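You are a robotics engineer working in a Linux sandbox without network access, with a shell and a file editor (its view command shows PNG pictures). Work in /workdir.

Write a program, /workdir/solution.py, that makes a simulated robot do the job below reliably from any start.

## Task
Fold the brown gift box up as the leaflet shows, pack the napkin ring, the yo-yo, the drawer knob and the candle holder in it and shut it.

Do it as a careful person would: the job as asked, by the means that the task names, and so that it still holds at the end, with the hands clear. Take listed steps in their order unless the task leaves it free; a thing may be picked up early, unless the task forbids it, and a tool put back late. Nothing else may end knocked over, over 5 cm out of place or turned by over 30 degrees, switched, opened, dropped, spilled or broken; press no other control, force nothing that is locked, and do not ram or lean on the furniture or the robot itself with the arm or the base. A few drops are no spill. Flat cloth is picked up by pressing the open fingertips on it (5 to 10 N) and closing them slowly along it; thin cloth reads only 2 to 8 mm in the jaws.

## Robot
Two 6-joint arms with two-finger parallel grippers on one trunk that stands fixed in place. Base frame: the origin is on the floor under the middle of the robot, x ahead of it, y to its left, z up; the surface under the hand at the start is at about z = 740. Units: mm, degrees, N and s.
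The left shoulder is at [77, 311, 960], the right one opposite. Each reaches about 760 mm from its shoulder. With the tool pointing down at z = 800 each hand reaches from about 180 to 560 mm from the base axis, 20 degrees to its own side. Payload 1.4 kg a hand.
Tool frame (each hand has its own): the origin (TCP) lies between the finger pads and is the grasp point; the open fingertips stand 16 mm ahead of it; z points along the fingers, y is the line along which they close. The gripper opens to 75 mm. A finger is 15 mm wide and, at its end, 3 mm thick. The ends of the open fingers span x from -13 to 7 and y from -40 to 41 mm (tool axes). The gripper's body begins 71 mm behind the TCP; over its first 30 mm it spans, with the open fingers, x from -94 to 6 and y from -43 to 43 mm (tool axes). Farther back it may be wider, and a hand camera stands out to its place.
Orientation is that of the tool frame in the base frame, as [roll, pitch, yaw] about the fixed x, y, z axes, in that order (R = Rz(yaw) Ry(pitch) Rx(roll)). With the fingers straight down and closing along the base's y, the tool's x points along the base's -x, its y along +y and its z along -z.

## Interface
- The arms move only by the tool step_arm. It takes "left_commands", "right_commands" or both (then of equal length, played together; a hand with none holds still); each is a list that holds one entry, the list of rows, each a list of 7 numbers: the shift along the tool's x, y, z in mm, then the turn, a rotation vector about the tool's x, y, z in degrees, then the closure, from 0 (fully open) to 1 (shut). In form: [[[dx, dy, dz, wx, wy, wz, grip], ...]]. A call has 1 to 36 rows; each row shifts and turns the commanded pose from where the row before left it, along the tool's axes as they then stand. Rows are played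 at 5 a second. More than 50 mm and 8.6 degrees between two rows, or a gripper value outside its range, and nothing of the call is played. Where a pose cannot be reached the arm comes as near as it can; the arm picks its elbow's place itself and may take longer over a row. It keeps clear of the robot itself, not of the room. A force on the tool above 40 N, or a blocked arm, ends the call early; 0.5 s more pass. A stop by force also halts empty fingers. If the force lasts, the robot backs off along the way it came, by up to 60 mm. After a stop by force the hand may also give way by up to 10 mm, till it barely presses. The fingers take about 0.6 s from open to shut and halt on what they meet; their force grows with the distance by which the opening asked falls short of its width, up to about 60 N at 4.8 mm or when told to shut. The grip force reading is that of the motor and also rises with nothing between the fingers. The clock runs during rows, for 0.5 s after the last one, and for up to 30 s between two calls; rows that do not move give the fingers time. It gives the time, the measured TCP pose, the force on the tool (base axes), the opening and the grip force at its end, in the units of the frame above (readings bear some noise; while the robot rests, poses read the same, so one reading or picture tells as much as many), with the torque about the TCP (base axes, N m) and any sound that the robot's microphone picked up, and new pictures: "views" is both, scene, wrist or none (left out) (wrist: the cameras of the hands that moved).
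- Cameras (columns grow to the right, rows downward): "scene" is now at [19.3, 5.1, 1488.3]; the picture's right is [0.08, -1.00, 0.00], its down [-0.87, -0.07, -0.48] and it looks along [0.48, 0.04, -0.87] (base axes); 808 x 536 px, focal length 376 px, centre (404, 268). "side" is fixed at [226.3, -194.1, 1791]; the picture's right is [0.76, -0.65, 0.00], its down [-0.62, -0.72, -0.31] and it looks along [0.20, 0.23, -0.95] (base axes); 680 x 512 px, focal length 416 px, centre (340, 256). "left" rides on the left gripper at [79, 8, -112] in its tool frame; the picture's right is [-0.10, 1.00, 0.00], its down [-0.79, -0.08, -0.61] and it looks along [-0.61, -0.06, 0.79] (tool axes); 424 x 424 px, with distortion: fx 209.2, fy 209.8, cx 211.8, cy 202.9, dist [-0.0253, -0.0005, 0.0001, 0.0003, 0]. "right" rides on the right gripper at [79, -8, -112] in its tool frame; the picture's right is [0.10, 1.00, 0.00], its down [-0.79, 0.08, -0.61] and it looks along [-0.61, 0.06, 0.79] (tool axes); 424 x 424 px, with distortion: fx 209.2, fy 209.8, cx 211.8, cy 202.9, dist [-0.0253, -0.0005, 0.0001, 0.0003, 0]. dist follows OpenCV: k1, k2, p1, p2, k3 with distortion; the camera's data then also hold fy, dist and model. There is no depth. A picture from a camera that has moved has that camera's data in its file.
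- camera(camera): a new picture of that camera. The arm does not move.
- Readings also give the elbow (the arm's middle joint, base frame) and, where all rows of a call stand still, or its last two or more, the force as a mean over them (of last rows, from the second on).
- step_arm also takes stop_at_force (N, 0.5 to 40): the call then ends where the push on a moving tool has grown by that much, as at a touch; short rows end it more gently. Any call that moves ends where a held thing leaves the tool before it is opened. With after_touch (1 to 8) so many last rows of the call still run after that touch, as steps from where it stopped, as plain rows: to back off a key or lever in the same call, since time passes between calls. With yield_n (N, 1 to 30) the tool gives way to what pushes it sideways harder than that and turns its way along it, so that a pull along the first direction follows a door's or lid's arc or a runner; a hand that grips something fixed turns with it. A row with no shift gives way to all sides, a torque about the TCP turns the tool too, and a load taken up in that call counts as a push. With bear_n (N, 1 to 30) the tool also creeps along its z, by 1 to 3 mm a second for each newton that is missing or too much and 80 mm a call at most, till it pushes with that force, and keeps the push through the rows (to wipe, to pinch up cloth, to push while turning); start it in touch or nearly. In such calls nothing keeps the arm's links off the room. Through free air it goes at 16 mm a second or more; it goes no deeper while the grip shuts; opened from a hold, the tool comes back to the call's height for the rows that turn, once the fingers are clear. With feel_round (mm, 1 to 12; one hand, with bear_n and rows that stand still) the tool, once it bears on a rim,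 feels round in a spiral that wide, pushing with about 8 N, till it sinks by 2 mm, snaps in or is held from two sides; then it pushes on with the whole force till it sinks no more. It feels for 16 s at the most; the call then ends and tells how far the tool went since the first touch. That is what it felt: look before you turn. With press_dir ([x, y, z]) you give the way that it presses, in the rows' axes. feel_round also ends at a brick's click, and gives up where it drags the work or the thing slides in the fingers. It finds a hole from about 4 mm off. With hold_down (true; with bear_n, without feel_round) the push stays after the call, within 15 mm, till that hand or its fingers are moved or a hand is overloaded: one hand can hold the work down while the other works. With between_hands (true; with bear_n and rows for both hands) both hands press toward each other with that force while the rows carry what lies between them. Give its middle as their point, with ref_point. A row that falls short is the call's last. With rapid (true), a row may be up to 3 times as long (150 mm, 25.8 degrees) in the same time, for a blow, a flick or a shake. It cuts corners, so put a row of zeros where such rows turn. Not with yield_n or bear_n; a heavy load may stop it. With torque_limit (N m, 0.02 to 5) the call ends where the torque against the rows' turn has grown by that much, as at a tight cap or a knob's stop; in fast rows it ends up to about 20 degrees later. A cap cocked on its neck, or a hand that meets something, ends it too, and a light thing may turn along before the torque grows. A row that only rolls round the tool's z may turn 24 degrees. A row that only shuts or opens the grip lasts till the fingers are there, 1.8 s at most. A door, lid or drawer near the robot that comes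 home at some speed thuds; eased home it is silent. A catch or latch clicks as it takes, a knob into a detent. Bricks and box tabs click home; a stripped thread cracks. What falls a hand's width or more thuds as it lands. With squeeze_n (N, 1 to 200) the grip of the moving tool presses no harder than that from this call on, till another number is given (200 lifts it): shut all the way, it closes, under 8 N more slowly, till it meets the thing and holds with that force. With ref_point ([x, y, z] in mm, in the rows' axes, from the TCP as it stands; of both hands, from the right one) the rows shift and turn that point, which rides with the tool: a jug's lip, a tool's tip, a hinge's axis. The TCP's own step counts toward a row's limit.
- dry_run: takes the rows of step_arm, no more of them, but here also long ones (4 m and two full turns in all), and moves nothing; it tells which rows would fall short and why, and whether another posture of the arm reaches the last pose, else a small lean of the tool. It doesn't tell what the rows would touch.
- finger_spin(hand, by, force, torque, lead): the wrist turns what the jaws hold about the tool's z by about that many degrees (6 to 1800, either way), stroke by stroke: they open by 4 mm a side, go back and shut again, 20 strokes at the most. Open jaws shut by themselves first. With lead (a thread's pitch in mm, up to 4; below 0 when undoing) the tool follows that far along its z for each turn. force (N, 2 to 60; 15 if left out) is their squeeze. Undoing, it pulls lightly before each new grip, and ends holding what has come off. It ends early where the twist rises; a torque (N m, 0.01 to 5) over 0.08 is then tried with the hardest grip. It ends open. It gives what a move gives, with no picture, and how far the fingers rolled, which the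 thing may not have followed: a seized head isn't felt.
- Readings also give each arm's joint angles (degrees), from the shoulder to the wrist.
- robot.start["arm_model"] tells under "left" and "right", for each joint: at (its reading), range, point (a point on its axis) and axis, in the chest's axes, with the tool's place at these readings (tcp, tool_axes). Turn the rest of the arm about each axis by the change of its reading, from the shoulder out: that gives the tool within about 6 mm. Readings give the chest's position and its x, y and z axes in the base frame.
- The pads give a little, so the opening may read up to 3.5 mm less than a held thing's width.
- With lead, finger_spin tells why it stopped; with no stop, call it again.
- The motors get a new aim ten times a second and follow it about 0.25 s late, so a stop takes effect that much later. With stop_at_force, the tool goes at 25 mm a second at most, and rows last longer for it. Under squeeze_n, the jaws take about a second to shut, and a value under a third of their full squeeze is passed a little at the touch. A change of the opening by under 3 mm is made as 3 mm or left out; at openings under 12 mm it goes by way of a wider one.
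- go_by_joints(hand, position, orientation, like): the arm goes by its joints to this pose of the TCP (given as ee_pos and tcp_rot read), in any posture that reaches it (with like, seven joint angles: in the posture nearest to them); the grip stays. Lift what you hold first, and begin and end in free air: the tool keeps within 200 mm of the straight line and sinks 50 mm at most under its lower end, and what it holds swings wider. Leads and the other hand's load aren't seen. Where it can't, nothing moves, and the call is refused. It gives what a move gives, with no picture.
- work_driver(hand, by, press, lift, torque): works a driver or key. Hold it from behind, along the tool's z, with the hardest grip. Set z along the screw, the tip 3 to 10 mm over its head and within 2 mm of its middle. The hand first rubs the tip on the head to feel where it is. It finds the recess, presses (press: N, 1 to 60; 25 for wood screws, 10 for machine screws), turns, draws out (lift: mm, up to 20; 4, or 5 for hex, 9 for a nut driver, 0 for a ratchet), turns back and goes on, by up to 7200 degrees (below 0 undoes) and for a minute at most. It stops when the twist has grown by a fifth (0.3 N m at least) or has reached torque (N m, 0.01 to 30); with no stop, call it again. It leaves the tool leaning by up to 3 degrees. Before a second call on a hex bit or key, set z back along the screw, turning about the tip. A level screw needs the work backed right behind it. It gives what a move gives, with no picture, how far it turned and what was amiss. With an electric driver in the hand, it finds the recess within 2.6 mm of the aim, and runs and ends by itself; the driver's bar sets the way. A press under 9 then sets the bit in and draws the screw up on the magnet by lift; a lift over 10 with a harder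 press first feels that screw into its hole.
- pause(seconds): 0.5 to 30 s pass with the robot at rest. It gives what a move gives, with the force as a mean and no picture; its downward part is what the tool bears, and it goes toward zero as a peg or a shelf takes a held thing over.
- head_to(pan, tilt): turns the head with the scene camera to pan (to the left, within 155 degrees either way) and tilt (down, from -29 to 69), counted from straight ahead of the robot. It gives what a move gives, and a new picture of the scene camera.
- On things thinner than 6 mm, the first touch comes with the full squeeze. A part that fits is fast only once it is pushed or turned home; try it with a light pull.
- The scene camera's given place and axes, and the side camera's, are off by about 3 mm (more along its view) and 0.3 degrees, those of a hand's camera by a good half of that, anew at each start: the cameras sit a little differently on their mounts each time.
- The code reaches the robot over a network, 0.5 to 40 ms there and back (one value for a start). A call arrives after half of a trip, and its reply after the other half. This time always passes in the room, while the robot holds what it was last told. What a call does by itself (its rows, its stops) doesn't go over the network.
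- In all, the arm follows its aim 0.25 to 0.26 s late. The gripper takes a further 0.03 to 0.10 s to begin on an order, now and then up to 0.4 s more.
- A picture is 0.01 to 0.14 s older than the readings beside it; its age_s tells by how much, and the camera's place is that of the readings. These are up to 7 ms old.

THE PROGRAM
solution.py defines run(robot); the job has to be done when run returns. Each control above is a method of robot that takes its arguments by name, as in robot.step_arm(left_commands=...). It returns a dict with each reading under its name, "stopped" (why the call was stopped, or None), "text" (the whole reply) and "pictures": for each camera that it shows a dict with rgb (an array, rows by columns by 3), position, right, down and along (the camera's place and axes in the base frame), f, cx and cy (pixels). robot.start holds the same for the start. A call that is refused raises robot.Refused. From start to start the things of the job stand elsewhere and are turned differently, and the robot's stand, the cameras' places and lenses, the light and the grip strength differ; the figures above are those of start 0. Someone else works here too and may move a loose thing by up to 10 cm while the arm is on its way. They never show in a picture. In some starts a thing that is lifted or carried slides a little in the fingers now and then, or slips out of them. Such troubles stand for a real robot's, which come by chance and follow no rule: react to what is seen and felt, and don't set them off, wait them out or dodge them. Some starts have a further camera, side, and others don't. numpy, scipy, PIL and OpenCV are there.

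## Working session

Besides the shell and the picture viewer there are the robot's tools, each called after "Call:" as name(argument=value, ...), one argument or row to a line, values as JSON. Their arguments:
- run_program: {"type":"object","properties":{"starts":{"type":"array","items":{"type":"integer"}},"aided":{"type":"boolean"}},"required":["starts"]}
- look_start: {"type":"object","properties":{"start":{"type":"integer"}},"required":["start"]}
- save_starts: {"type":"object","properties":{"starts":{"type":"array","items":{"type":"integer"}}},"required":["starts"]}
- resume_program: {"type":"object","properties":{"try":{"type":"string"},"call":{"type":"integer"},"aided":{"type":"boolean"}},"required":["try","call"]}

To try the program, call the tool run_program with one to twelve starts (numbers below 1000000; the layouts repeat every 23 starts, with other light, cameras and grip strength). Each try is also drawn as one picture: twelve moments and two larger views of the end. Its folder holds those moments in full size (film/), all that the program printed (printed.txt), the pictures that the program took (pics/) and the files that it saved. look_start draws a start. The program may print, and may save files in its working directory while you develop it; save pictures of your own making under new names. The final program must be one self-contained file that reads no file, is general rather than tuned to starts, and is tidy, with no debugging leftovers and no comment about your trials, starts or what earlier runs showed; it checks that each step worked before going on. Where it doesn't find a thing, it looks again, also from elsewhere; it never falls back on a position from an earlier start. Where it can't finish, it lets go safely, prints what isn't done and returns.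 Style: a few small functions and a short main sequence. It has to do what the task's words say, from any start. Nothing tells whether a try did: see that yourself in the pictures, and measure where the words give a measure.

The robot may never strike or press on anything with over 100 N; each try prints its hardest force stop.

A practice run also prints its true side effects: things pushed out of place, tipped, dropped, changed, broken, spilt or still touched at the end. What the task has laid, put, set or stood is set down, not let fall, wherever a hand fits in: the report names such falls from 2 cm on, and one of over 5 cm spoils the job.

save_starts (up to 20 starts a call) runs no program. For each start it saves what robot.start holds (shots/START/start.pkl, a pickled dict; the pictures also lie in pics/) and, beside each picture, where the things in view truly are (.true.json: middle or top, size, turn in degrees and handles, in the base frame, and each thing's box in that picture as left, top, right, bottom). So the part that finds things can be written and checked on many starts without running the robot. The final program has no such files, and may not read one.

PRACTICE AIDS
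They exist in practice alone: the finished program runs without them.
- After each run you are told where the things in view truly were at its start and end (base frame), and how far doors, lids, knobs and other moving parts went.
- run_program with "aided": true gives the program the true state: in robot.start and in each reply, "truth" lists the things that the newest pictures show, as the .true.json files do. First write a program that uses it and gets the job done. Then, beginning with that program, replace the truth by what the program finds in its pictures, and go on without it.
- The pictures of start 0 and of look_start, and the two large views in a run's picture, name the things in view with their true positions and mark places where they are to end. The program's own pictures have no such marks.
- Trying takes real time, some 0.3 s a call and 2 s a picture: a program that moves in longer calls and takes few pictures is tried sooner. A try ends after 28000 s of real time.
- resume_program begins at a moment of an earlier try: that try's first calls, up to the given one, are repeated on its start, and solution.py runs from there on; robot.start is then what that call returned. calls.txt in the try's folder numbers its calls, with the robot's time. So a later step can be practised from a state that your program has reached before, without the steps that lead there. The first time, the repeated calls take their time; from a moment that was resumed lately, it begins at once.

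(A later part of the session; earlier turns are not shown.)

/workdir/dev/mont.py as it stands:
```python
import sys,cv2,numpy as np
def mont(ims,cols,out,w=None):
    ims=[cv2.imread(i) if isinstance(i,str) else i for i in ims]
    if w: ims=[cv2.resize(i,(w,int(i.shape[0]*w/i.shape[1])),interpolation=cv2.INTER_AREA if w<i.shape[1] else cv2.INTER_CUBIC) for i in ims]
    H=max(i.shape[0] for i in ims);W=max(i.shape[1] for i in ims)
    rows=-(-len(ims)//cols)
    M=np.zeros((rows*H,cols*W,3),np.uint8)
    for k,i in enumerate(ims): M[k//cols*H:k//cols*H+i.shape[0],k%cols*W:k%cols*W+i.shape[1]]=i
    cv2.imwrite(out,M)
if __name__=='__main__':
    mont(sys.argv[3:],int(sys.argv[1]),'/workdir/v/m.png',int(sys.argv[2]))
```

```bash
cd /workdir && cat src/b_eye.py
```

```text
# ---------------------------------------------------------------- the cameras

HALF_OUTLINE = [(70.5, 256.7), (82, 220), (87, 220), (87, 212.7), (124, 198.7), (124, 153.5), (121, 146.7),
                (113, 131.7), (100, 117.7), (95, 113.7), (95, 111.7), (125, 111.7), (135, 93), (135, 58.2),
                (136.5, 58.2), (136.5, -58.2), (135, -58.2), (135, -96.5), (125.5, -116.3), (95, -116.3),
                (95, -106.5), (88.3, -106.5), (88.3, -113.5), (85.7, -155.3), (67, -155.3), (66, -158.6),
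                (35, -158.6), (34, -155.3)]
OUTLINE = np.array(HALF_OUTLINE + [(-x, y) for x, y in HALF_OUTLINE[::-1]])
GAZES = [(-15, 58), (10, 58), (-3, 64)]
MOUNT = {hand: (np.array([79.2, 7.7 * s, -112.1]), rot(Z, 90 + 5.58 * s) @ rot(X, -37.78)) for hand, s in SIDE.items()}


def band(near, far, near_width, far_width):
    return [(near_width, near), (far_width, far), (-far_width, far), (-near_width, near)][::1 if far > near else -1]


# Each panel's parent and its corners, anticlockwise from one end of its hinge to the other.
PANELS = {"floor": (None, band(-61.5, 61.5, 91.5, 91.5)),
          "front wall": ("floor", band(-61.5, -106.5, 93, 93)),
          "wall top": ("front wall", band(-106.5, -113.5, 88.3, 88.3)),
          "inner wall": ("wall top", band(-113.5, -156, 88.3, 85.7)),
          "back wall": ("floor", band(61.5, 106.5, 93, 93)),
          "lid": ("back wall", band(106.5, 220, 87, 87)),
          "flap": ("lid", band(220, 256.7, 82, 70.5))}
PANELS.update({f"{hand} {name}": (parent.format(hand), [(-s * x, y) for x, y in corners[::-s]])
               for hand, s in SIDE.items() for name, parent, corners in (
    ("side", "floor", [(91.5, -58.2), (136.5, -58.2), (136.5, 58.2), (91.5, 58.2)]),
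    ("back ear", "{} side", [(135, 58.2), (135, 93), (125, 111.7), (95, 111.7), (95, 58.2)]),
    ("front ear", "{} side", [(95, -58.2), (95, -116.3), (125.5, -116.3), (135, -96.5), (135, -58.2)]),
    ("wing", "lid", [(87, 111), (100, 117.7), (113, 131.7), (124, 153.5), (124, 198.7), (87, 212.7)]))})


@lru_cache(4096)
def slab(name, *angles):
    """The corners of both faces of a panel, its own hinge and those of its parents being at these angles."""
    points = np.array([(x, y, z) for x, y in PANELS[name][1] for z in (0, 3.0)])
    for angle in angles:
        name, corners = PANELS[name]
        a, b = np.array([(*corners[0], 1.5), (*corners[-1], 1.5)])
        points = a + (points - a) @ rot((a - b) / np.linalg.norm(a - b), -angle)
    return points


def chain(name, folds):
    return (folds[name], *chain(PANELS[name][0], folds)) if PANELS[name][0] else ()


def ramp(value, low, high):
    return np.clip((value - low) / (high - low), 0, 1)


def border(polygon, step=4):
    """Points along the longer edges of a clockwise polygon, and the outward normals there."""
    points, normals = [], []
    for a, b in zip(polygon, np.roll(polygon, -1, 0)):
        length = np.linalg.norm(b - a)
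        if length >= 9:
            t = (b - a) / length
            for d in np.linspace(2.5, length - 2.5, max(2, int(length / step))):
                points.append([*(a + d * t), 0])
                normals.append([-t[1], t[0], 0])
    return np.array(points), np.array(normals)


class Picture:
    def __init__(self, data):
        self.data, self.position = data, np.array(data["position"], float)
        self.axes = Rotation.from_matrix(np.c_[data["right"], data["down"], data["along"]]).as_matrix()
        rgb = cv2.GaussianBlur(data["rgb"].astype("f4"), (0, 0), 0.7) + 4
        self.tan = np.log(rgb[..., 1] / rgb[..., 2]) + 0.25 * np.log(rgb[..., 1])
        self.colour = np.log(rgb) @ np.array([[1, 0, 0], [-1, 1, 1], [0, -1, 0]], "f4")  # red, yellow, light
        self.dark = cv2.dilate((rgb.max(2) < 70).astype("u1"), np.ones((5, 5)))

    def mount(self, hand, q, shift):
        """Place the camera on a hand whose true joint angles are q."""
        p, R = forward(hand, q)
        self.position, self.axes = p + np.r_[shift[:2], 0] + R @ MOUNT[hand][0], R @ MOUNT[hand][1]
        return self

    def project(self, points):
        c, d = self.data, (points - self.position) @ self.axes
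        xy = d[..., :2] / np.maximum(d[..., 2:], 1)
        r2 = np.minimum((xy * xy).sum(-1, keepdims=True), 4)
        k1, k2 = c.get("dist", (0, 0))[:2]
        return xy * (1 + r2 * (k1 + r2 * k2)) * (c["f"], c.get("fy", c["f"])) + (c["cx"], c["cy"])

    def outline(self, box, reach):
        """Points of the flat blank's rim, the pixels where the rim is seen near them, and its normals there."""
        points, normals = border(OUTLINE)
        points, normals = points @ box.R.T + box.origin, normals @ box.R.T
        points[:, 2] += 3 * (((self.position - points) * normals).sum(1) < 0)
        uv = self.project(points)
        n = (self.project(points + np.cross(normals, Z)) - uv)[:, ::-1] * (-1, 1)
        n *= (np.sign(((self.project(points + normals) - uv) * n).sum(1)) / np.linalg.norm(n, axis=1))[:, None]
        offsets = np.arange(-reach - 1, reach + 1.01, 0.25)
        grid = (uv[:, None] + offsets[:, None] * n[:, None] - 0.5).astype("f4")
        profile = cv2.remap(self.tan, grid, None, cv2.INTER_LINEAR)
        fall = profile[:, :-8] - profile[:, 8:]
        fall[cv2.remap(self.dark, grid, None, cv2.INTER_NEAREST, borderValue=1)[:, 4:-4] > 0] = 0
        seen = fall.max(1) > 0.08
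        return points[seen], (uv + offsets[4:-4][fall.argmax(1), None] * n)[seen], n[seen]

    def misfit(self, points, pixels, normals):
        return ((self.project(points) - pixels) * normals).sum(1)


def calibrate(arm, picture, box):
    """Refine the arm's joint offsets, and its shift against the head's view, by its hand's picture of the flat blank."""
    def mounted(picture, q, errors):
        return picture.mount(arm.hand, q + errors[:6], errors[6:])

    q, tries, spread = arm.bent(), [], np.r_[np.full(6, 2), 5, 3]
    for guess in [(0,) * 4] if arm.views else [(0,) * 4, (0, 1, -2, 3), (0, -1, 2, -2)]:
        errors = np.r_[arm.offset, arm.shift[:2]] + np.pad(guess, (0, 4))
        for reach in (30, 20, 12, 8, 5, 3, 3):
            rim = mounted(picture, q, errors).outline(box, reach)
            fit = least_squares(lambda e: np.r_[mounted(picture, q, e).misfit(*rim), e / spread / 1.5], errors,
                                loss="cauchy", f_scale=max(0.5, reach / 5), max_nfev=10)
            errors = fit.x
        tries.append(((abs(fit.fun) < 0.7).sum(), errors, rim))
    matched, errors, rim = max(tries, key=lambda each: each[0])
    if matched > 60:
        arm.views.append((picture, q, rim))
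        errors = least_squares(lambda e: np.concatenate([mounted(p, q, e).misfit(*rim) / 10 for p, q, rim in arm.views]
                                                        + [e / spread]), errors, loss="soft_l1", f_scale=2).x
        arm.offset, arm.shift[:2] = errors[:6], errors[6:]
        arm.way = Way(arm.point(), arm.pose()[1], arm.way.gap)
    return matched


class TopView:
    """A picture redrawn as a map of a level plane, one pixel a millimetre, in colours relative to the table's."""

    def __init__(self, picture, low, high, height):
        self.low, self.eye, self.height = np.array(low, float), picture.position, TABLE + height
        x, y = np.meshgrid(np.arange(low[0], high[0]), np.arange(low[1], high[1]))
        pixels = picture.project(np.dstack([x, y, np.full(x.shape, self.height)])).astype("f4") - 0.5
        colour = cv2.remap(picture.colour, pixels, None, cv2.INTER_LINEAR)
        sample = colour[::5, ::5][colour[::5, ::5, 2] > 3.9]
        counts, edges = np.histogram(sample[:, 0] + sample[:, 1], 40, (0.14, 0.54))
        usual = edges[np.convolve(counts, np.hanning(9), "same").argmax()]
        self.colour = colour - np.median(sample[abs(sample[:, 0] + sample[:, 1] - usual) < 0.06], 0)
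        self.warm = self.colour[..., 0] + self.colour[..., 1]
        self.grey = np.maximum(ramp(-self.warm, 0.1, 0.2), colour[..., 2] < 1)

    def pixels(self, points):
        share = (self.eye[2] - self.height) / (self.eye[2] - points[..., 2:])
        return self.eye[:2] + (points - self.eye)[..., :2] * share - self.low

    def draw(self, box, folds):
        """How warm the box would look: 1 on level panels and more on steep ones."""
        canvas = np.zeros(self.warm.shape, "u1")
        for points in sorted((slab(name, *chain(name, folds)) for name in PANELS), key=lambda p: p[:, 2].mean()):
            hull = cv2.convexHull((16 * self.pixels(box.origin + points @ box.R.T)).astype("i4"))
            cv2.fillConvexPoly(canvas, hull, 100 + 25 * ramp(np.hypot(*(points[1] - points[0])[:2]), 1.2, 2.7), cv2.LINE_AA, 4)
        return canvas


class BoxView(TopView):
    """Finds the box by the card's colour."""

    def __init__(self, picture):
        super().__init__(picture, (80, -560), (880, 480), 3)
        card = ramp(self.warm / np.clip(np.median(self.warm[self.warm > 0.14]), 0.16, 0.35), 0.3, 0.7).astype("f4")
        core = cv2.erode(card, np.ones((7, 7))) * (self.warm < 0.45) + 1e-4
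        level = cv2.blur(self.warm * core, (71, 71)) / cv2.blur(core, (71, 71))
        self.card = card * (1 + 0.25 * ramp(self.warm - level, 0.005, 0.045))
        self.weight = (1 - 0.6 * self.grey).astype("f4")

    def agreement(self, box, folds):
        """The share of the box's outline that has card just inside it and none just outside."""
        shape = (self.draw(box, folds) > 50).astype("u1")
        inside, outside = (cv2.distanceTransform(s, cv2.DIST_L2, 3) for s in (shape, 1 - shape))
        inside, outside = self.card[(abs(inside - 5) < 1) & (self.grey < 0.5)], self.card[abs(outside - 5) < 1]
        return min(np.r_[inside > 0.5, 0].mean(), np.r_[outside < 0.6, 0].mean())

    def search(self, folds):
        """The pose anywhere on the table at which the box covers the most card."""
        card, found = ((np.minimum(self.card, 1) - 0.5) * self.weight ** 2).astype("f4"), []
        small = np.pad(cv2.resize(card, None, fx=0.25, fy=0.25, interpolation=cv2.INTER_AREA), 20)
        near = np.array([400, -50])
        for yaw in range(0, 360, 5):
            shape = (self.draw(Frame(*near, yaw), folds)[2::4, 2::4] > 50).astype("u1")
            x, y, w, h = cv2.boundingRect(shape)
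            _, best, _, corner = cv2.minMaxLoc(cv2.matchTemplate(small, shape[y:y + h, x:x + w].astype("f4"), cv2.TM_CCORR))
            found.append((best, *(near + 4 * (np.array(corner) - (x + 20, y + 20))), yaw))
        return Frame(*max(found)[1:])

    def find(self, box, folds, doubt):
        """The agreement, pose and folds of the box: near where it was last seen, else anywhere."""
        fits = [self.fit(box, folds, doubt)] if box else []
        if not fits or self.agreement(*fits[0]) < 0.93:
            fits.append(self.fit(self.search(folds), folds, doubt))
        return max(((self.agreement(*fit), *fit) for fit in fits), key=lambda each: each[0])

    def fit(self, box, folds, doubt):
        """The pose and the hinges' angles that explain the picture best; doubt tells how far each may be off."""
        x, y = (box.at(0, 50)[:2] - self.low).astype(int)
        part = np.s_[max(y - 260, 0):y + 260, max(x - 260, 0):x + 260]
        start, spread = np.array([0.0, 0, 0, *(folds[name] for name in doubt)]), np.array([50, 50, 20, *doubt.values()])

        def state(p):
            return box.sub(*p[:3]), {**folds, **dict(zip(doubt, p[3:]))}

        def misfit(p, blur):
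            error = (self.draw(*state(p))[part] / np.float32(100) - self.card[part]) * self.weight[part]
            error = cv2.resize(error, None, fx=0.5, fy=0.5, interpolation=cv2.INTER_AREA)
            return np.r_[cv2.GaussianBlur(error, (0, 0), blur / 2).ravel() / 2, (p - start) / spread]

        p = start.copy()
        for blur in (10, 10, 6, 6, 4, 3, 2, 2):
            for k in np.flatnonzero(spread[3:] > 20) + 3 if blur in (6,) else ():
                p[k] = min(range(0, 121, 10), key=lambda a: (misfit(np.r_[p[:k], a, p[k + 1:]], 3) ** 2).sum())
            steps = np.diag(np.r_[0.5, 0.5, 0.2, np.ones(len(doubt))] * blur)
            slopes = np.array([misfit(p + d, blur) - misfit(p - d, blur) for d in steps]) / 2
            p = p - steps @ np.linalg.solve(slopes @ slopes.T, slopes @ misfit(p, blur))
        return state(p)


def disc(outer, inner=-1):
    r = np.hypot(*np.mgrid[-outer:outer + 1, -outer:outer + 1])
    kernel = ((inner < r) & (r <= outer)).astype("f4")
    return kernel / kernel.sum()


# A thing's height of middle, and its red, yellow, darkest and lightest against the table.
LOOKS = {"napkin ring": (15, 0.3, 0.09, -1.2, -0.45), "yo-yo": (15, 0.08, 0.24, 0.13, 0.44),
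         "drawer knob": (19, 0.05, -0.07, -0.88, -0.12), "candle holder": (9, 0.09, 0.25, -0.5, 0.33)}


class ThingView(TopView):
    """Finds the small round things."""

    def __init__(self, picture, low=(140, -620), high=(800, 560)):
        super().__init__(picture, low, high, 14)
        light = self.colour[..., 2]
        usual = median_filter(cv2.blur(light * (self.grey < 0.5), (3, 9))[::8], (19, 1))
        self.light = light - cv2.resize(usual, light.shape[::-1])
        odd = np.maximum(ramp(self.warm, 0.1, 0.2), ramp(abs(self.light), 0.18, 0.32)).astype("f4")
        self.odd = cv2.morphologyEx(odd, cv2.MORPH_CLOSE, (disc(5) > 0).astype("u1"))
        self.foreign = cv2.blur(self.grey, (13, 13)) > 0.8

    def on_table(self, box, folds):
        covered = self.foreign | (cv2.dilate(self.draw(box, folds), np.ones((9, 9))) > 50)
        odd = self.odd * ~covered
        around = 1 - cv2.filter2D(1 - np.maximum(odd, covered), -1, disc(44, 36), borderType=cv2.BORDER_CONSTANT)
        return self.name(odd, cv2.filter2D(odd, -1, disc(17)) - around)

    def vacancy(self, place):
        """How bare the table is round a place; all bare places are as good as each other."""
        x, y = np.round(self.pixels(place + 14 * Z)).astype(int)
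        return -max((self.odd[y - 40:y + 41, x - 40:x + 41] * disc(40)).sum(), 0.03)

    def name(self, odd, score):
        """Where the things are that look most like the blobs with the best scores."""
        places, costs, index = [], [], np.indices(odd.shape, "f4")[::-1]
        while score.max() > 0.45 and len(places) < 10:
            _, best, _, (x, y) = cv2.minMaxLoc(score)
            cv2.circle(score, (x, y), 38, 0, -1)
            part, centre = np.s_[..., max(y - 50, 0):y + 50, max(x - 50, 0):x + 50], np.array([x, y])
            for _ in range(5):
                r = np.hypot(*(index[part] - centre[:, None, None]))
                weight = odd[part] * (r < 34)
                centre = (index[part] * weight).sum((1, 2)) / weight.sum()
            look = np.r_[np.median(self.colour[part[1:]][r < 17], 0)[:2], np.percentile(self.light[part][r < 17], (10, 90))]
            places.append(self.low + centre)
            costs.append([np.linalg.norm((look - known[1:]) / (0.06, 0.07, 0.3, 0.3)) + 5 * (1 - best) for known in LOOKS.values()])
        found = {}
        for blob, k in zip(*linear_sum_assignment(np.minimum(np.reshape(costs, (-1, 4)), 3.5))):
            if costs[blob][k] < 3.5:
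                name, (height, *_) = list(LOOKS.items())[k]
                share = (self.eye[2] - TABLE - height) / (self.eye[2] - self.height)
                found[name] = np.r_[self.eye[:2] + (places[blob] - self.eye[:2]) * share, TABLE]
        return found


class Scene:
    """What the cameras have shown of the box and of the things."""

    def __init__(self, hands):
        self.hands, self.box, self.things, self.table = hands, None, {}, None
        self.folds, self.loose = dict.fromkeys(list(PANELS)[1:], 0), set()

    def picture(self, camera):
        picture = Picture(self.hands.robot.camera(camera=camera)["pictures"][camera])
        if camera in SIDE:
            arm = self.hands.arm[camera]
            picture.mount(camera, arm.bent() + arm.offset, arm.shift)
        return picture

    def look(self, expected=()):
        """Take the hands away and see where everything is; the hinges that were worked should be at these angles."""
        self.hands.clear()
        self.folds.update(expected)
        self.loose.update(expected)
        doubt = {name: 100 if name in expected else 4 for name in PANELS if name in self.loose}
        for pan, tilt in GAZES:
            picture = self.picture("scene")
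            agreement, box, folds = BoxView(picture).find(self.box, self.folds, doubt)
            if agreement > 0.75:
                self.box, self.folds, self.table = box, folds, ThingView(picture)
                self.things = self.table.on_table(box, folds)
                return
            self.hands.robot.head_to(pan=pan, tilt=tilt)
        raise Failed("the box is not to be seen")

    def find(self, name):
        """Where a thing lies on the table; the hands' cameras look where the head's cannot."""
        for x, y in ((255, 200), (255, 450), (430, 420)):
            for hand in SIDE:
                if name not in self.things:
                    self.hands.move(hand, [Way(np.array([x, y * SIDE[hand], TABLE + 180]), tool(180), 75)])
                    for camera in (hand, "scene"):
                        self.things = {**ThingView(self.picture(camera)).on_table(self.box, self.folds), **self.things}
                    self.hands.withdraw(hand)
        if name not in self.things:
            raise Failed(f"the {name} is not to be seen")
        return self.things[name]
```

```bash
cd /workdir && cat src/z_dev.py src/y_job.py dev/f1.py dev/f2.py; cat sm.py lg.sh rl.sh vr.sh; cat dev/show.py
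```

```text
# ================= development rig (not part of the final program)
import pickle, glob, os
LOG = open('log.txt', 'w')
np.set_printoptions(precision=0, suppress=True, linewidth=200)
def log(*a): print(*a, file=LOG, flush=True)
BALLS = [((0, 0, 12), 6, 1), ((-10, 0, -20), 16, 1), ((-25, 0, -48), 24, 1)] + [((x, y, -78), 22, 0) for x in (-15, -44, -72) for y in (-22, 22)] + [((-44, 0, z), 32, 0) for z in (-110, -140, -170)] + [((84, 0, -118), 22, 0), ((20, 0, -105), 12, 0), ((50, 0, -105), 12, 0)]
BALLS += [((x, y * k, z), r, 0) for x, y, z, r in ((-88, 50, -64, 12), (12, 46, -60, 10), (-40, 52, -70, 14), (-64, 50, -68, 12), (-14, 50, -66, 12)) for k in (1, -1)]
def balls(hand, q, gap):
    p, R = forward(hand, q); out = [[*(p + R @ (np.array(c) + [0, s * f * gap / 2, 0])), r] for c, r, f in BALLS for s in ((-1, 1) if f else (1,))]
    R = rot(Z, -SIDE[hand] * q[0]); p = np.array([60, 300 * SIDE[hand], 960]) + R @ (20, 0, 0)
    for bend, link, bs in ((q[1], (0, 0, 264), []), (q[2] - 90, (245, 0, 60), [(-121, 0, 14, 52)]), (q[3], (74, 0, 0), [(7, 0, 67, 34), (-26, 0, 66, 34), (-60, 0, 9, 47)])):
        R = R @ rot(Y, bend); p = p + R @ link; out += [[*(p + R @ b[:3]), b[3]] for b in bs]
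    return np.array(out)
LEAF = Frame(565, 25, -85)
def leaflet(A):
    L = LEAF.local(A[:, :3]); return (np.hypot(np.maximum(L[:, 0], 0), np.maximum(np.maximum(L[:, 2] * .578 - L[:, 1] * .816, 0), L[:, 2] - 265)) - A[:, 3]).min()
class Counter:
    def __init__(s, robot): s.robot = robot; s.k = 0; s.start = s.last = robot.start; s.Refused = getattr(robot, 'Refused', Exception)
    def __getattr__(s, a):
        f = getattr(s.robot, a)
        def call(**kw):
            r = f(**kw); s.k += 1
            s.reply = r
            if 'clock' in r: s.last = r
            return r
        return call
class Virtual:
    def __init__(s, n): s.start = pickle.load(open(f'/workdir/shots/{n}/start.pkl', 'rb')); s.n = n
class DevHands(Hands):
    verbose = 1; quiet = True
    def __init__(s, robot):
        s.virtual = isinstance(robot, Virtual)
        if 'left_ee_pos' in robot.start: super().__init__(Counter(robot))
        else: s.robot = Counter(robot)
    def play(s, ways, speed=35, wait=2, **limits):
        import sys
        f = sys._getframe(1); names = []
        while f and len(names) < 2:
            if f.f_code.co_name not in ('move', 'm', 'play'): names.append(f.f_code.co_name)
            f = f.f_back
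        if s.virtual:
            for hand, ws in ways.items():
                arm, oth = s.arm[hand], s.arm[OTHER[hand]]
                st = arm.steps(ws, max(speed, 25)); m = min((arm.room([w]), i) for i, w in enumerate(st)); d = lf = 999
                O = balls(oth.hand, oth.goal, oth.way.gap)
                for w in st:
                    arm.rows(w); A = balls(hand, arm.goal, w.gap)
                    if len(ways) == 1: d = min(d, (np.linalg.norm(A[:, None, :3] - O[None, :, :3], axis=2) - A[:, 3:] - O[:, 3]).min())
                    lf = min(lf, leaflet(A))
                arm.q = arm.goal + FLEX * arm.lead + BACKLASH * arm.sense
                s.worst = np.minimum(getattr(s, 'worst', 99), (m[0], d, lf))
                if s.verbose and (m[0] < 6 or d < 5 or lf < 10):
                    w = st[m[1]]; log('!!', hand[0], '<'.join(names), f'room {m[0]:.0f} arms {d:.0f} leaf {lf:.0f}', w.at, inverse(hand, w.at - w.R @ w.tip, w.R))
            return
        h0 = len(s.heard); B = s.job.box or FOLDING_POSE; ok = True
        try: super().play(ways, speed, wait, **limits)
        except Failed as e: ok = False; err = e
        extra = [l for l in s.heard[h0:].replace('clock', '\nclock').split('\n') if l and not l.startswith(('left_', 'right_', 'chest', 'head', 'clock', 'stops so far')) and 'joints allow' not in l]
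        if extra: log('   TEXT', names, extra)
        for hand, ws in ways.items():
            arm, w = s.arm[hand], ws[-1]
            if not ok or (not s.quiet and names[0] not in ('hover', 'rise', 'travel', 'withdraw', 'crank', 'touch', 'steer')):
                log(f"{s.robot.last['clock']:.0f}", hand[0], '<'.join(names), B.local(arm.point(w.tip)), 'e', (arm.point(w.tip) - w.at) @ B.R, 'F', np.array(s.robot.last[hand + '_wrist_force']) @ B.R, f'w{arm.width:.1f}', '' if ok else 'STOP')
        if not ok: raise err
        if not s.quiet and names[0] in getattr(s.job, 'film', {}): s.job.snap(*s.job.film[names[0]])
    def hover(s, hand, way, speed=35):
        super().hover(hand, way, speed); e = s.arm[hand].error()
        if not s.virtual and np.linalg.norm(e) > 5: log("   hover error", hand[0], e @ s.job.box.R)
    def crank(s, hand, path, start, end):
        tr = []
        def p(a, f):
            if f and (not tr or tr[-1][1] != round(f, 1)): tr.append((int(a), round(float(f), 1)))
            return path(a, f)
        f = super().crank(hand, p, start, end)
        if not s.quiet: log('   crank', ' '.join(f'{a}:{f}' for a, f in tr))
        return f
    def steer(s, ways, **k):
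        k0 = s.robot.k; super().steer(ways, **k)
        if not s.quiet: log('   steer', s.robot.k - k0, *[f'{h[0]} e {s.arm[h].error() @ s.job.box.R} push {s.arm[h].way.push @ s.job.box.R}' for h in ways])
    def touch(s, hand, way, force):
        super().touch(hand, way, force)
        if not s.quiet: log('   height', hand[0], round(s.arm[hand].shift[2], 1))
class Dev:
    """mixin: truth, snapshots, marks"""
    n = 0
    def note(s, r):
        t = r.get('truth') or []
        t = t['things'] if isinstance(t, dict) else t
        seen = {x['name'].replace('brown gift box ', '').replace('brown gift ', '').replace('lid wing', 'wing').replace('lid flap', 'flap'): x for x in t}
        s.T = {**getattr(s, 'T', {}), **seen}; return seen
    def snap(s, *cams):
        for c in cams:
            s.picture(c); log(f'   #{s.n - 1}', ' '.join(f"{ab(n)}={t['now']:.0f}" for n, t in sorted(s.seen.items()) if 'now' in t and abs(t['now']) > 1.5))
    def mark(s, name):
        log('MARK', name, 'call', s.hands.robot.k); s.save(name)
    def save(s, name):
        pickle.dump({'job': {k: v for k, v in s.__dict__.items() if k not in ('hands', 'robot', 'box', 'table', 'empty', 'loud', 'film')}, 'box': (*s.box.origin[:2], s.box.yaw), 'k': s.hands.robot.k,
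                     'arms': {h: {**a.__dict__, 'way': tuple(a.way), 'views': []} for h, a in s.hands.arm.items()}}, open(f'mark_{name}.pkl', 'wb'))
    def load(s, run, name):
        d = pickle.load(open(glob.glob(f'/workdir/runs/{run}*/mark_{name}.pkl')[0], 'rb'))
        d['job'].pop('loud', 0); s.__dict__.update(d['job']); s.box = Frame(*d['box']); s.n = 0; s.hands.robot.k = d['k']; s.hands.arm = {}; s.hands.heard = ''; s.hands.lost = set(); s.hands.robot.last = {'clock': 0}
        for h, a in d['arms'].items():
            s.hands.arm[h] = Arm.__new__(Arm); s.hands.arm[h].__dict__.update({**a, 'way': Way(*a['way'])})
ab = lambda n: ''.join(w[0] for w in n.split()).upper() if n != 'lid' else 'LID'

class DevJob(Dev, Job):
    STEPS = ['lay_out', 'raise_sides', 'turn_ears_in', 'lock_front', 'fold_lid', 'pack_things', 'shut_lid']
    def __init__(s, robot):
        Job.__init__(s, DevHands(robot)); s.hands.job = s; s.T = {}; s.bias = None
    def picture(s, camera):
        p = Job.picture(s, camera); r = s.hands.robot.reply
        s.seen = s.note(r); pickle.dump({**r, 'mount': (p.position, p.axes)}, open(f'snap{s.n:03d}_{camera}.pkl', 'wb')); s.n += 1
        return p
    def look(s, expected=()):
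        Job.look(s, expected); T = s.seen; b = T.get('box'); out = [f'#{s.n - 1}', np.r_[s.box.origin[:2], s.box.yaw]]
        if b:
            e = np.r_[s.box.origin[:2] - b['centre'][:2], wrap(s.box.yaw - b['yaw'])]
            if s.bias is None: s.bias = e; out.append('bias')
            else: e = e - s.bias
            out.append('(%.1f %.1f %.1f)' % tuple(e) + (f" TILT {b['tilt']}" if b['tilt'] > 1 else ''))
        for n, a in s.folds.items():
            t = T.get(n, {}).get('now')
            if n in expected or (t is not None and abs(t - a) > 9): out.append(f"{ab(n)}={a:.0f}" + (f"/{t:.0f}" if t is not None else ''))
        for n in LOOKS:
            if n in s.things and n in T and np.linalg.norm(s.things[n][:2] - T[n]['centre'][:2]) > 16: out.append(f"!{ab(n)} {s.things[n][:2]}/{T[n]['centre']}")
            if n in T and T[n]['tilt'] > 10: out.append(f"{ab(n)} tilt {T[n]['tilt']}")
        out.append('[' + ' '.join(ab(n) for n in s.things) + ']')
        log('  ', *out)
    def attempt(s, action, expected=()):
        f = getattr(action, 'func', action); s.hands.quiet = f.__name__ not in getattr(s, 'loud', ())
        log(f"{s.hands.robot.last['clock']:.0f}s c{s.hands.robot.k}", f.__name__, *[a for a in getattr(action, 'args', ()) if not isinstance(a, Frame)]); LOG.flush()
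        s.save(f'c{s.hands.robot.k}')
        def act():
            try: action()
            except Failed as e: log('   TROUBLE', e); raise
        Job.attempt(s, act, expected)
    def calibrate_by(s, hand):
        m = Job.calibrate_by(s, hand); a = s.hands.arm[hand]; s.cal = getattr(s, 'cal', []) + [int(m)]
        if len(s.cal) == 4: log('   calib', hand[0], s.cal, np.round(a.offset, 1).tolist(), a.shift); s.cal = []
    def pick(s, hand, place, R):
        Job.pick(s, hand, place, R); a = s.hands.arm[hand]
        t = min((np.array(s.T[n]['centre'][:2]) for n in LOOKS if n in s.T), key=lambda c: np.linalg.norm(c - place[:2]), default=None)
        log('   picked', hand[0], a.way.at[:2], 'true', t, f'tilt {np.degrees(np.arccos(min(1, -R[2, 2]))):.0f} w{a.width:.0f}')
    def script(s, frm=None, to=None):
        for n in s.STEPS[s.STEPS.index(frm) + 1 if frm else 0:s.STEPS.index(to) + 1 if to else None]:
            getattr(s, n)(); s.mark(n)
def run(robot):
    j = DevJob(robot); j.loud = ('roll_front', 'fold_wing', 'fold_side', 'shut'); j.script()
def run(robot):
    j = DevJob(robot); H = j.hands; j.load('088_start3', 'c744'); H.quiet = False
    steer = H.steer
    def st(ways, **k):
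        for step in zip(*ways.values()):
            steer({h: [w] for h, w in zip(ways, step)}, **k)
            if 'right' in ways: log(j.box.local(H.arm['right'].point(step[0].tip))); j.snap('left', 'side')
    H.steer = st; j.film = {'shut': ('left', 'side')}
    j.shut()
#!/usr/bin/env python3
# compact summary of the logs of a run: one line per attempt
import sys, glob, re
run = sys.argv[1] if len(sys.argv) > 1 else sorted(glob.glob('/workdir/runs/*'))[-1].split('/')[-1][:3]
for d in sorted(glob.glob(f'/workdir/runs/{run}*')):
    out = []
    for l in open(d + '/log.txt'):
        l = re.sub(r'\s+', ' ', l).strip().replace('[ ', '[').replace('. ', ' ').replace('.]', ']')
        m = re.match(r'(\d+)s c(\d+) (.*)', l)
        if m: out.append(f"| c{m[2]} " + m[3].replace('crease_', 'cr_').replace('fold_', '').replace(' left', ' L').replace(' right', ' R').replace('napkin ', '').replace('drawer ', '').replace(' holder', '')); continue
        if l.startswith('#'):
            e = re.search(r'\((.*?)\)', l); big = e and max(abs(float(x)) * k for x, k in zip(e[1].split(), (1, 1, 2.5))) > 3.5
            rest = re.sub(r'^#\d+ \[.*?\] (\(.*?\)|bias)|\[[A-Z ]*\]$', '', l).strip()
            out.append((l.split()[0] + ' ' if rest or big else '') + (e[0] if big else '') + rest); continue
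        if l.startswith(('MARK', 'hover error')) or 'click' in l and 'stopped' not in l: 
            if 'click' in l: out.append('click')
            if l.startswith('hover error') and max(map(abs, map(float, re.findall(r'-?\d+', l)))) > 8: out.append(l)
            continue
        if l.startswith('calib'):
            if min(map(int, re.findall(r'\d+', l)[:4])) < 70: out.append(l[:34])
            continue
        if l.startswith('picked'): out.append(' '.join(l.split()[-3:]).replace('tilt 0 ', '')); continue
        out.append(l)
    print(d.split('/')[-1], re.sub(' +', ' ', ' '.join(out)), '\n')
#!/bin/bash
cat $(ls -d /workdir/runs/* | tail -${2:-1} | head -1)/log.txt | tail -n +${1:-1} | sed -E 's/ [A-Z]+=-?0\.[0-4]\b//g; s/ +/ /g; s/\[ /[/g; s/\.0\b//g; s/\. / /g; s/\.\]/]/g'
#!/bin/bash
./lg.sh 1 ${1:-1} | grep -v -E 'let_go|hover error|MARK|pinch<|height' | sed -E 's/\[[A-Z ]+\]$//; s/<[a-z_]+//; s/ (BW|[LR]BE|RFE|RS)=-?[0-9]+//g' | cut -c1-200 | sed -z 's/\n #[0-9]*//g'
#!/bin/bash
mkdir -p /tmp/vr; cd /tmp/vr; python3 -c "
exec(open('/workdir/solution.py').read())
run(Virtual(${1:-3}))"; cat log.txt
import sys,glob,pickle,cv2,numpy as np
sys.path.insert(0,'/workdir/dev')
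from mont import mont
# show.py run cols width spec...   spec: 3r / 3l / 3s / 3d [:x0,y0,x1,y1]
run=sorted(glob.glob('/workdir/runs/*'))[int(sys.argv[1])] if sys.argv[1].startswith('-') else glob.glob(f'/workdir/runs/{sys.argv[1]}_*')[0]
ims=[]
for s in sys.argv[4:]:
    s,*crop=s.split(':'); c={'r':'right','l':'left','s':'scene','d':'side'}[s[-1]]
    im=pickle.load(open(f'{run}/snap{int(s[:-1]):03d}_{c}.pkl','rb'))['pictures'][c]['rgb'][...,::-1].copy()
    b=list(map(int,crop[0].split(','))) if crop else {'s':(250,100,560,400),'d':(190,110,510,420)}.get(s[-1],(0,0,424,300))
    im=im[b[1]:b[3],b[0]:b[2]]; w=int(sys.argv[3])
    im=cv2.resize(im,(w,im.shape[0]*w//im.shape[1]),interpolation=cv2.INTER_CUBIC)
    im=((im/255.)**.8*255).astype('u1')
    cv2.putText(im,s,(5,20),0,.7,(0,0,255),2); ims.append(im)
mont(ims,int(sys.argv[2]),'/workdir/v/m.png')
```

```bash
cd /workdir; ls runs | tail -20; cat runs/089*/log.txt | cut -c1-220
```

```text
077_start2
077_start4
077_start7
078_start2
079_start2
080_start2
081_start2
082_start3
082_start4
082_start5
082_start6
083_start5
084_start3
084_start4
085_start3
086_start4
087_start4
088_start3
088_start5
089_start3
   steer 1 l e [ 2. -0. -1.] push [0. 0. 0.]
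   steer 4 l e [-0. -3. -7.] push [-4.  1. -2.]
1270 l bear<shut [-19. -54.  45.] e [-1. -0. -5.] F [-2. -0. 17.] w0.0 
1276 r shut<run [ 19. 228.  12.] e [ 4.  2. -0.] F [-1.  1. -1.] w0.0 
   #0 F=52 FW=89 IW=92 LFE=90 LS=89 LW=96 RFE=90 RW=98 WT=87
   #1 F=52 FW=89 IW=92 LFE=90 LS=89 LW=96 RFE=90 RW=98 WT=87
1284 r shut<run [ 16.  45. 113.] e [ 1.  1. -0.] F [3. 3. 1.] w0.0 
   #2 BW=91 F=52 FW=89 IW=92 LFE=90 LS=89 LID=14 RFE=90 RW=98 WT=88
   #3 BW=91 F=52 FW=89 IW=92 LFE=90 LS=89 LID=14 RFE=90 RW=98 WT=88
1288 r shut<run [15. 12. 78.] e [ 0. -1. -1.] F [3. 3. 3.] w0.0 
   #4 BW=91 F=52 FW=89 IW=91 LFE=90 LID=56 RBE=90 RFE=90 RW=98 WT=88
   #5 BW=91 F=52 FW=89 IW=91 LFE=90 LID=56 RBE=90 RFE=90 RW=98 WT=88
   steer 4 r e [ -2. -19.   3.] push [-1. -8. -2.]
[13. -4. 77.]
   #6 F=53 FW=89 IW=89 LFE=90 LS=89 LW=96 LID=65 RFE=90 RW=98 WT=90
   #7 F=53 FW=89 IW=89 LFE=90 LS=89 LW=96 LID=65 RFE=90 RW=98 WT=90
   steer 4 r e [-2. -2. -3.] push [ 1.  2. -2.]
[ 13. -57.  85.]
   #8 F=60 FW=89 IW=89 LFE=90 LS=89 LW=96 LID=70 RFE=90 RW=98 WT=90
   #9 F=60 FW=89 IW=89 LFE=90 LS=89 LW=96 LID=70 RFE=90 RW=98 WT=90
   steer 4 r e [-1. -2. -4.] push [ 1.  3. -1.]
[ 14. -52.  78.]
   #10 F=74 FW=89 IW=89 LFE=90 LW=96 LID=72 RFE=90 RS=89 RW=98 WT=90
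   #11 F=74 FW=89 IW=89 LFE=90 LW=96 LID=72 RFE=90 RS=89 RW=98 WT=90
   steer 4 r e [-3. -3. -3.] push [ 1.  6. -2.]
[ 12. -47.  76.]
   #12 F=91 FW=89 IW=89 LFE=90 LW=96 LID=72 RFE=90 RS=89 RW=98 WT=90
   #13 F=91 FW=89 IW=89 LFE=90 LW=96 LID=72 RFE=90 RS=89 RW=98 WT=90
   steer 4 r e [-2. -4. -2.] push [ 1.  8. -3.]
[ 13. -43.  75.]
   #14 F=108 FW=89 IW=89 LFE=90 LW=96 LID=72 RFE=90 RS=89 RW=98 WT=90
   #15 F=108 FW=89 IW=89 LFE=90 LW=96 LID=72 RFE=90 RS=89 RW=98 WT=90
   steer 4 r e [-2. -4. -2.] push [ 1.  7. -2.]
[ 13. -45.  67.]
   #16 F=110 FW=89 IW=89 LFE=90 LW=95 LID=75 RFE=90 RS=89 RW=98 WT=90
   #17 F=110 FW=89 IW=89 LFE=90 LW=95 LID=75 RFE=90 RS=89 RW=98 WT=90
   steer 4 r e [-2. -5. -3.] push [ 1.  8. -2.]
[ 13. -47.  59.]
   #18 F=109 FW=89 IW=89 LFE=90 LW=95 LID=78 RFE=90 RS=89 RW=97 WT=90
   #19 F=109 FW=89 IW=89 LFE=90 LW=95 LID=78 RFE=90 RS=89 RW=97 WT=90
   steer 4 r e [-2. -5. -4.] push [ 1.  8. -1.]
[ 13. -48.  51.]
   #20 BW=86 F=109 FW=89 IW=89 LFE=90 LID=82 RFE=90 RS=89 RW=97 WT=90
   #21 BW=86 F=109 FW=89 IW=89 LFE=90 LID=82 RFE=90 RS=89 RW=97 WT=90
1325 r shut<run [17. 20. 46.] e [  2.  11. -12.] F [-3. -2.  5.] w74.9 
   #22 BW=87 F=86 FW=89 IW=88 LFE=90 LID=94 RFE=90 RS=89 RW=96 WT=91
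   #23 BW=87 F=86 FW=89 IW=88 LFE=90 LID=94 RFE=90 RS=89 RW=96 WT=91
1329 l shut<run [-19. -95.  58.] e [-1. -0. -0.] F [ 0.  1. -2.] w0.0 
   #24 BW=87 F=85 FW=89 IW=88 LFE=90 LID=94 RFE=90 RS=89 RW=96 WT=92
   #25 BW=87 F=85 FW=89 IW=88 LFE=90 LID=94 RFE=90 RS=89 RW=96 WT=92
   steer 4 r e [-3. -4. -4.] push [-1. -3. -3.]
[12.  3. 44.]
   #26 BW=88 F=85 FW=89 IW=88 LFE=90 LID=95 RFE=90 RS=90 RW=96 WT=91
   #27 BW=88 F=85 FW=89 IW=88 LFE=90 LID=95 RFE=90 RS=90 RW=96 WT=91
```

```bash
cd /workdir && python3 dev/show.py 089 4 400 0l 2l 4l 6l 8l 10l 12l 14l 16l 18l 20l 22l
```

```text
(no output)
```

View /workdir/v/m.png

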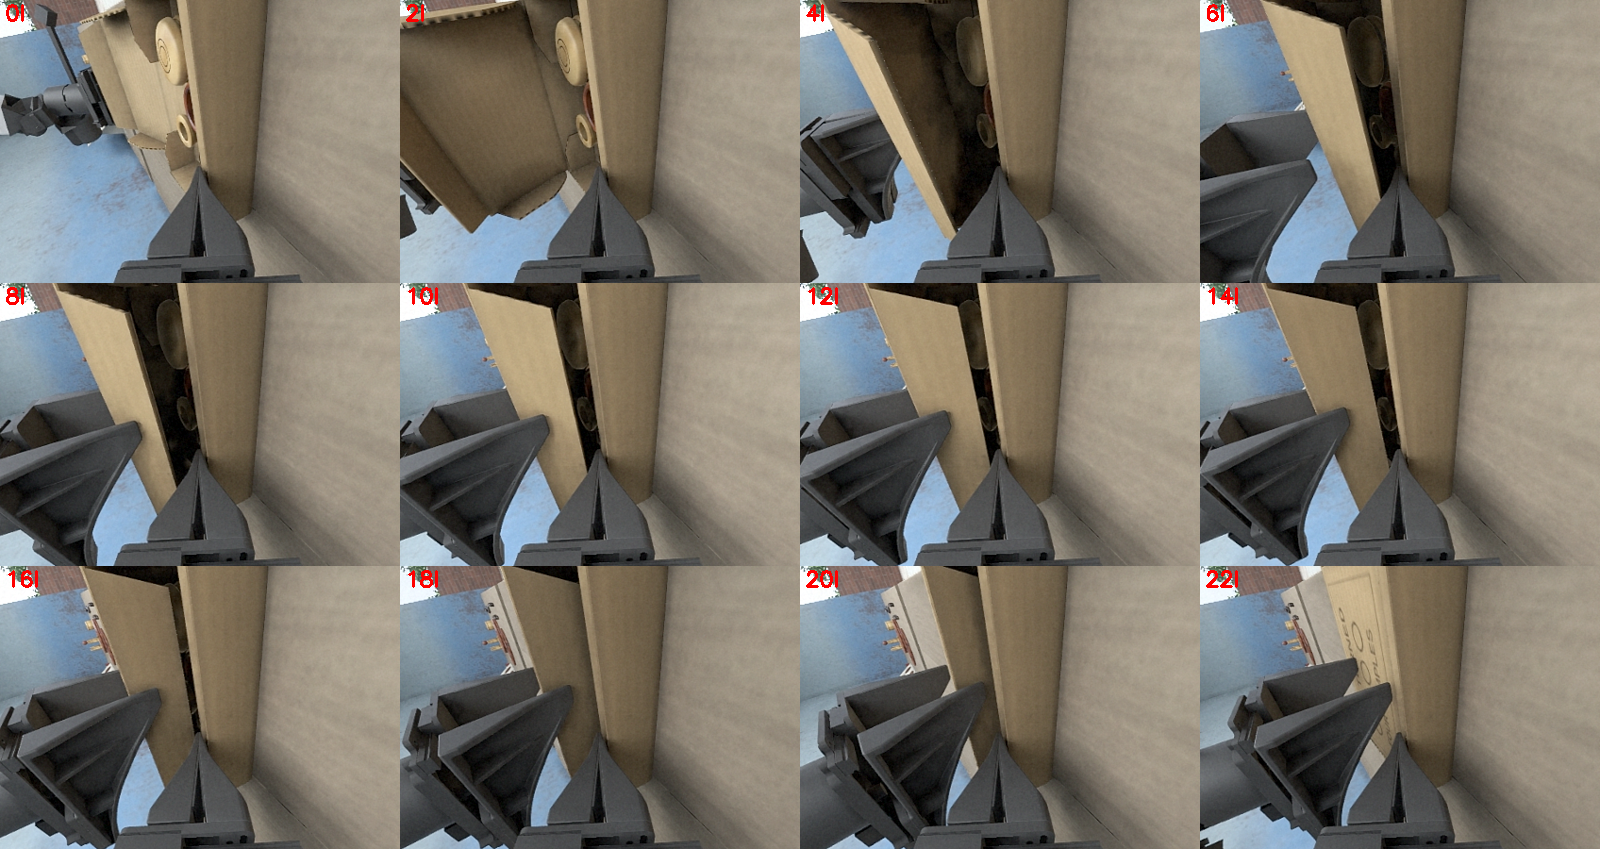

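```bash
cd /workdir && python3 dev/show.py 089 4 400 1d:250,150,480,380 3d:250,150,480,380 5d:250,150,480,380 7d:250,150,480,380 9d:250,150,480,380 15d:250,150,480,380 21d:250,150,480,380 23d:250,150,480,380; grep -n -A40 'c744' runs/088_start3/log.txt | cut -c1-200
```

```text
129:1257s c744 shut
130-   steer 5 l e [-1. -2. -7.] push [-3.  1. -2.]
131-1270 l bear<shut [-20. -55.  45.] e [-2. -1. -5.] F [-1.  1. 16.] w0.0 
132-1277 r shut<act [ 19. 229.  12.] e [ 4.  2. -0.] F [-2.  1. -2.] w0.0 
133-1284 r shut<act [ 16.  45. 113.] e [ 1.  1. -1.] F [3. 2. 1.] w0.0 
134-1288 r shut<act [16. 15. 78.] e [ 1.  1. -1.] F [3. 4. 2.] w0.0 
135-   steer 4 r e [ -2. -15.   3.] push [-0. -4. -3.]
136-   steer 13 r e [-3. -4.  1.] push [ 4. 11. -2.]
137-   steer 12 r e [-2. -7. -1.] push [ 3. 13. -2.]
138-1322 r shut<act [20. 25. 55.] e [ 5. 16. -3.] F [-2. -4.  8.] w74.9 
139-1326 l shut<act [-20. -96.  56.] e [-2. -1. -2.] F [ 0.  1. -2.] w0.0 
140-   steer 4 r e [ 7. 16.  8.] push [-3. -7. -8.]
141-   #55 [341. -28. 180.] (2.2 0.3 -0.6) BW=35/39 LID=42/36 []
142-1341s c799 shut
143-   steer 8 l e [-2. -2. -6.] push [-3.  3. -1.]
144-1357 l bear<shut [-21. -54.  45.] e [-3.  0. -5.] F [-2.  1. 16.] w0.0 
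145-1364 r shut<act [ 18. 228.  12.] e [ 3.  1. -0.] F [-3.  1. -2.] w0.0 
146-1371 r shut<act [ 16.  41. 115.] e [ 1. -3.  1.] F [3. 2. 0.] w0.0 
147-1376 r shut<act [ 13.  25. 105.] e [-2. 11. 26.] F [ 2.  9. 18.] w0.0 
148-   steer 4 r e [ -5. -17.  -2.] push [ 0. -3. -6.]
149-   steer 16 r e [ 3. -9.  2.] push [-1. 13. -5.]
150-   steer 12 r e [  3. -10.  -1.] push [-3. 13. -4.]
151-1413 r shut<act [20. 23. 56.] e [ 5. 14. -2.] F [-1. -2.  8.] w74.9 
152-1416 l shut<act [-16. -98.  56.] e [ 2. -3. -2.] F [-1.  1. -3.] w0.0 
153-   steer 4 r e [ 8. 13.  8.] push [-3. -7. -9.]
154-   #56 [335. -33. 178.] (0.7 0.9 -0.7) BW=36/39 LID=41/37 F=65/53 []
155-FAILED the back wall and lid would not fold ['script', 'shut_lid']
```

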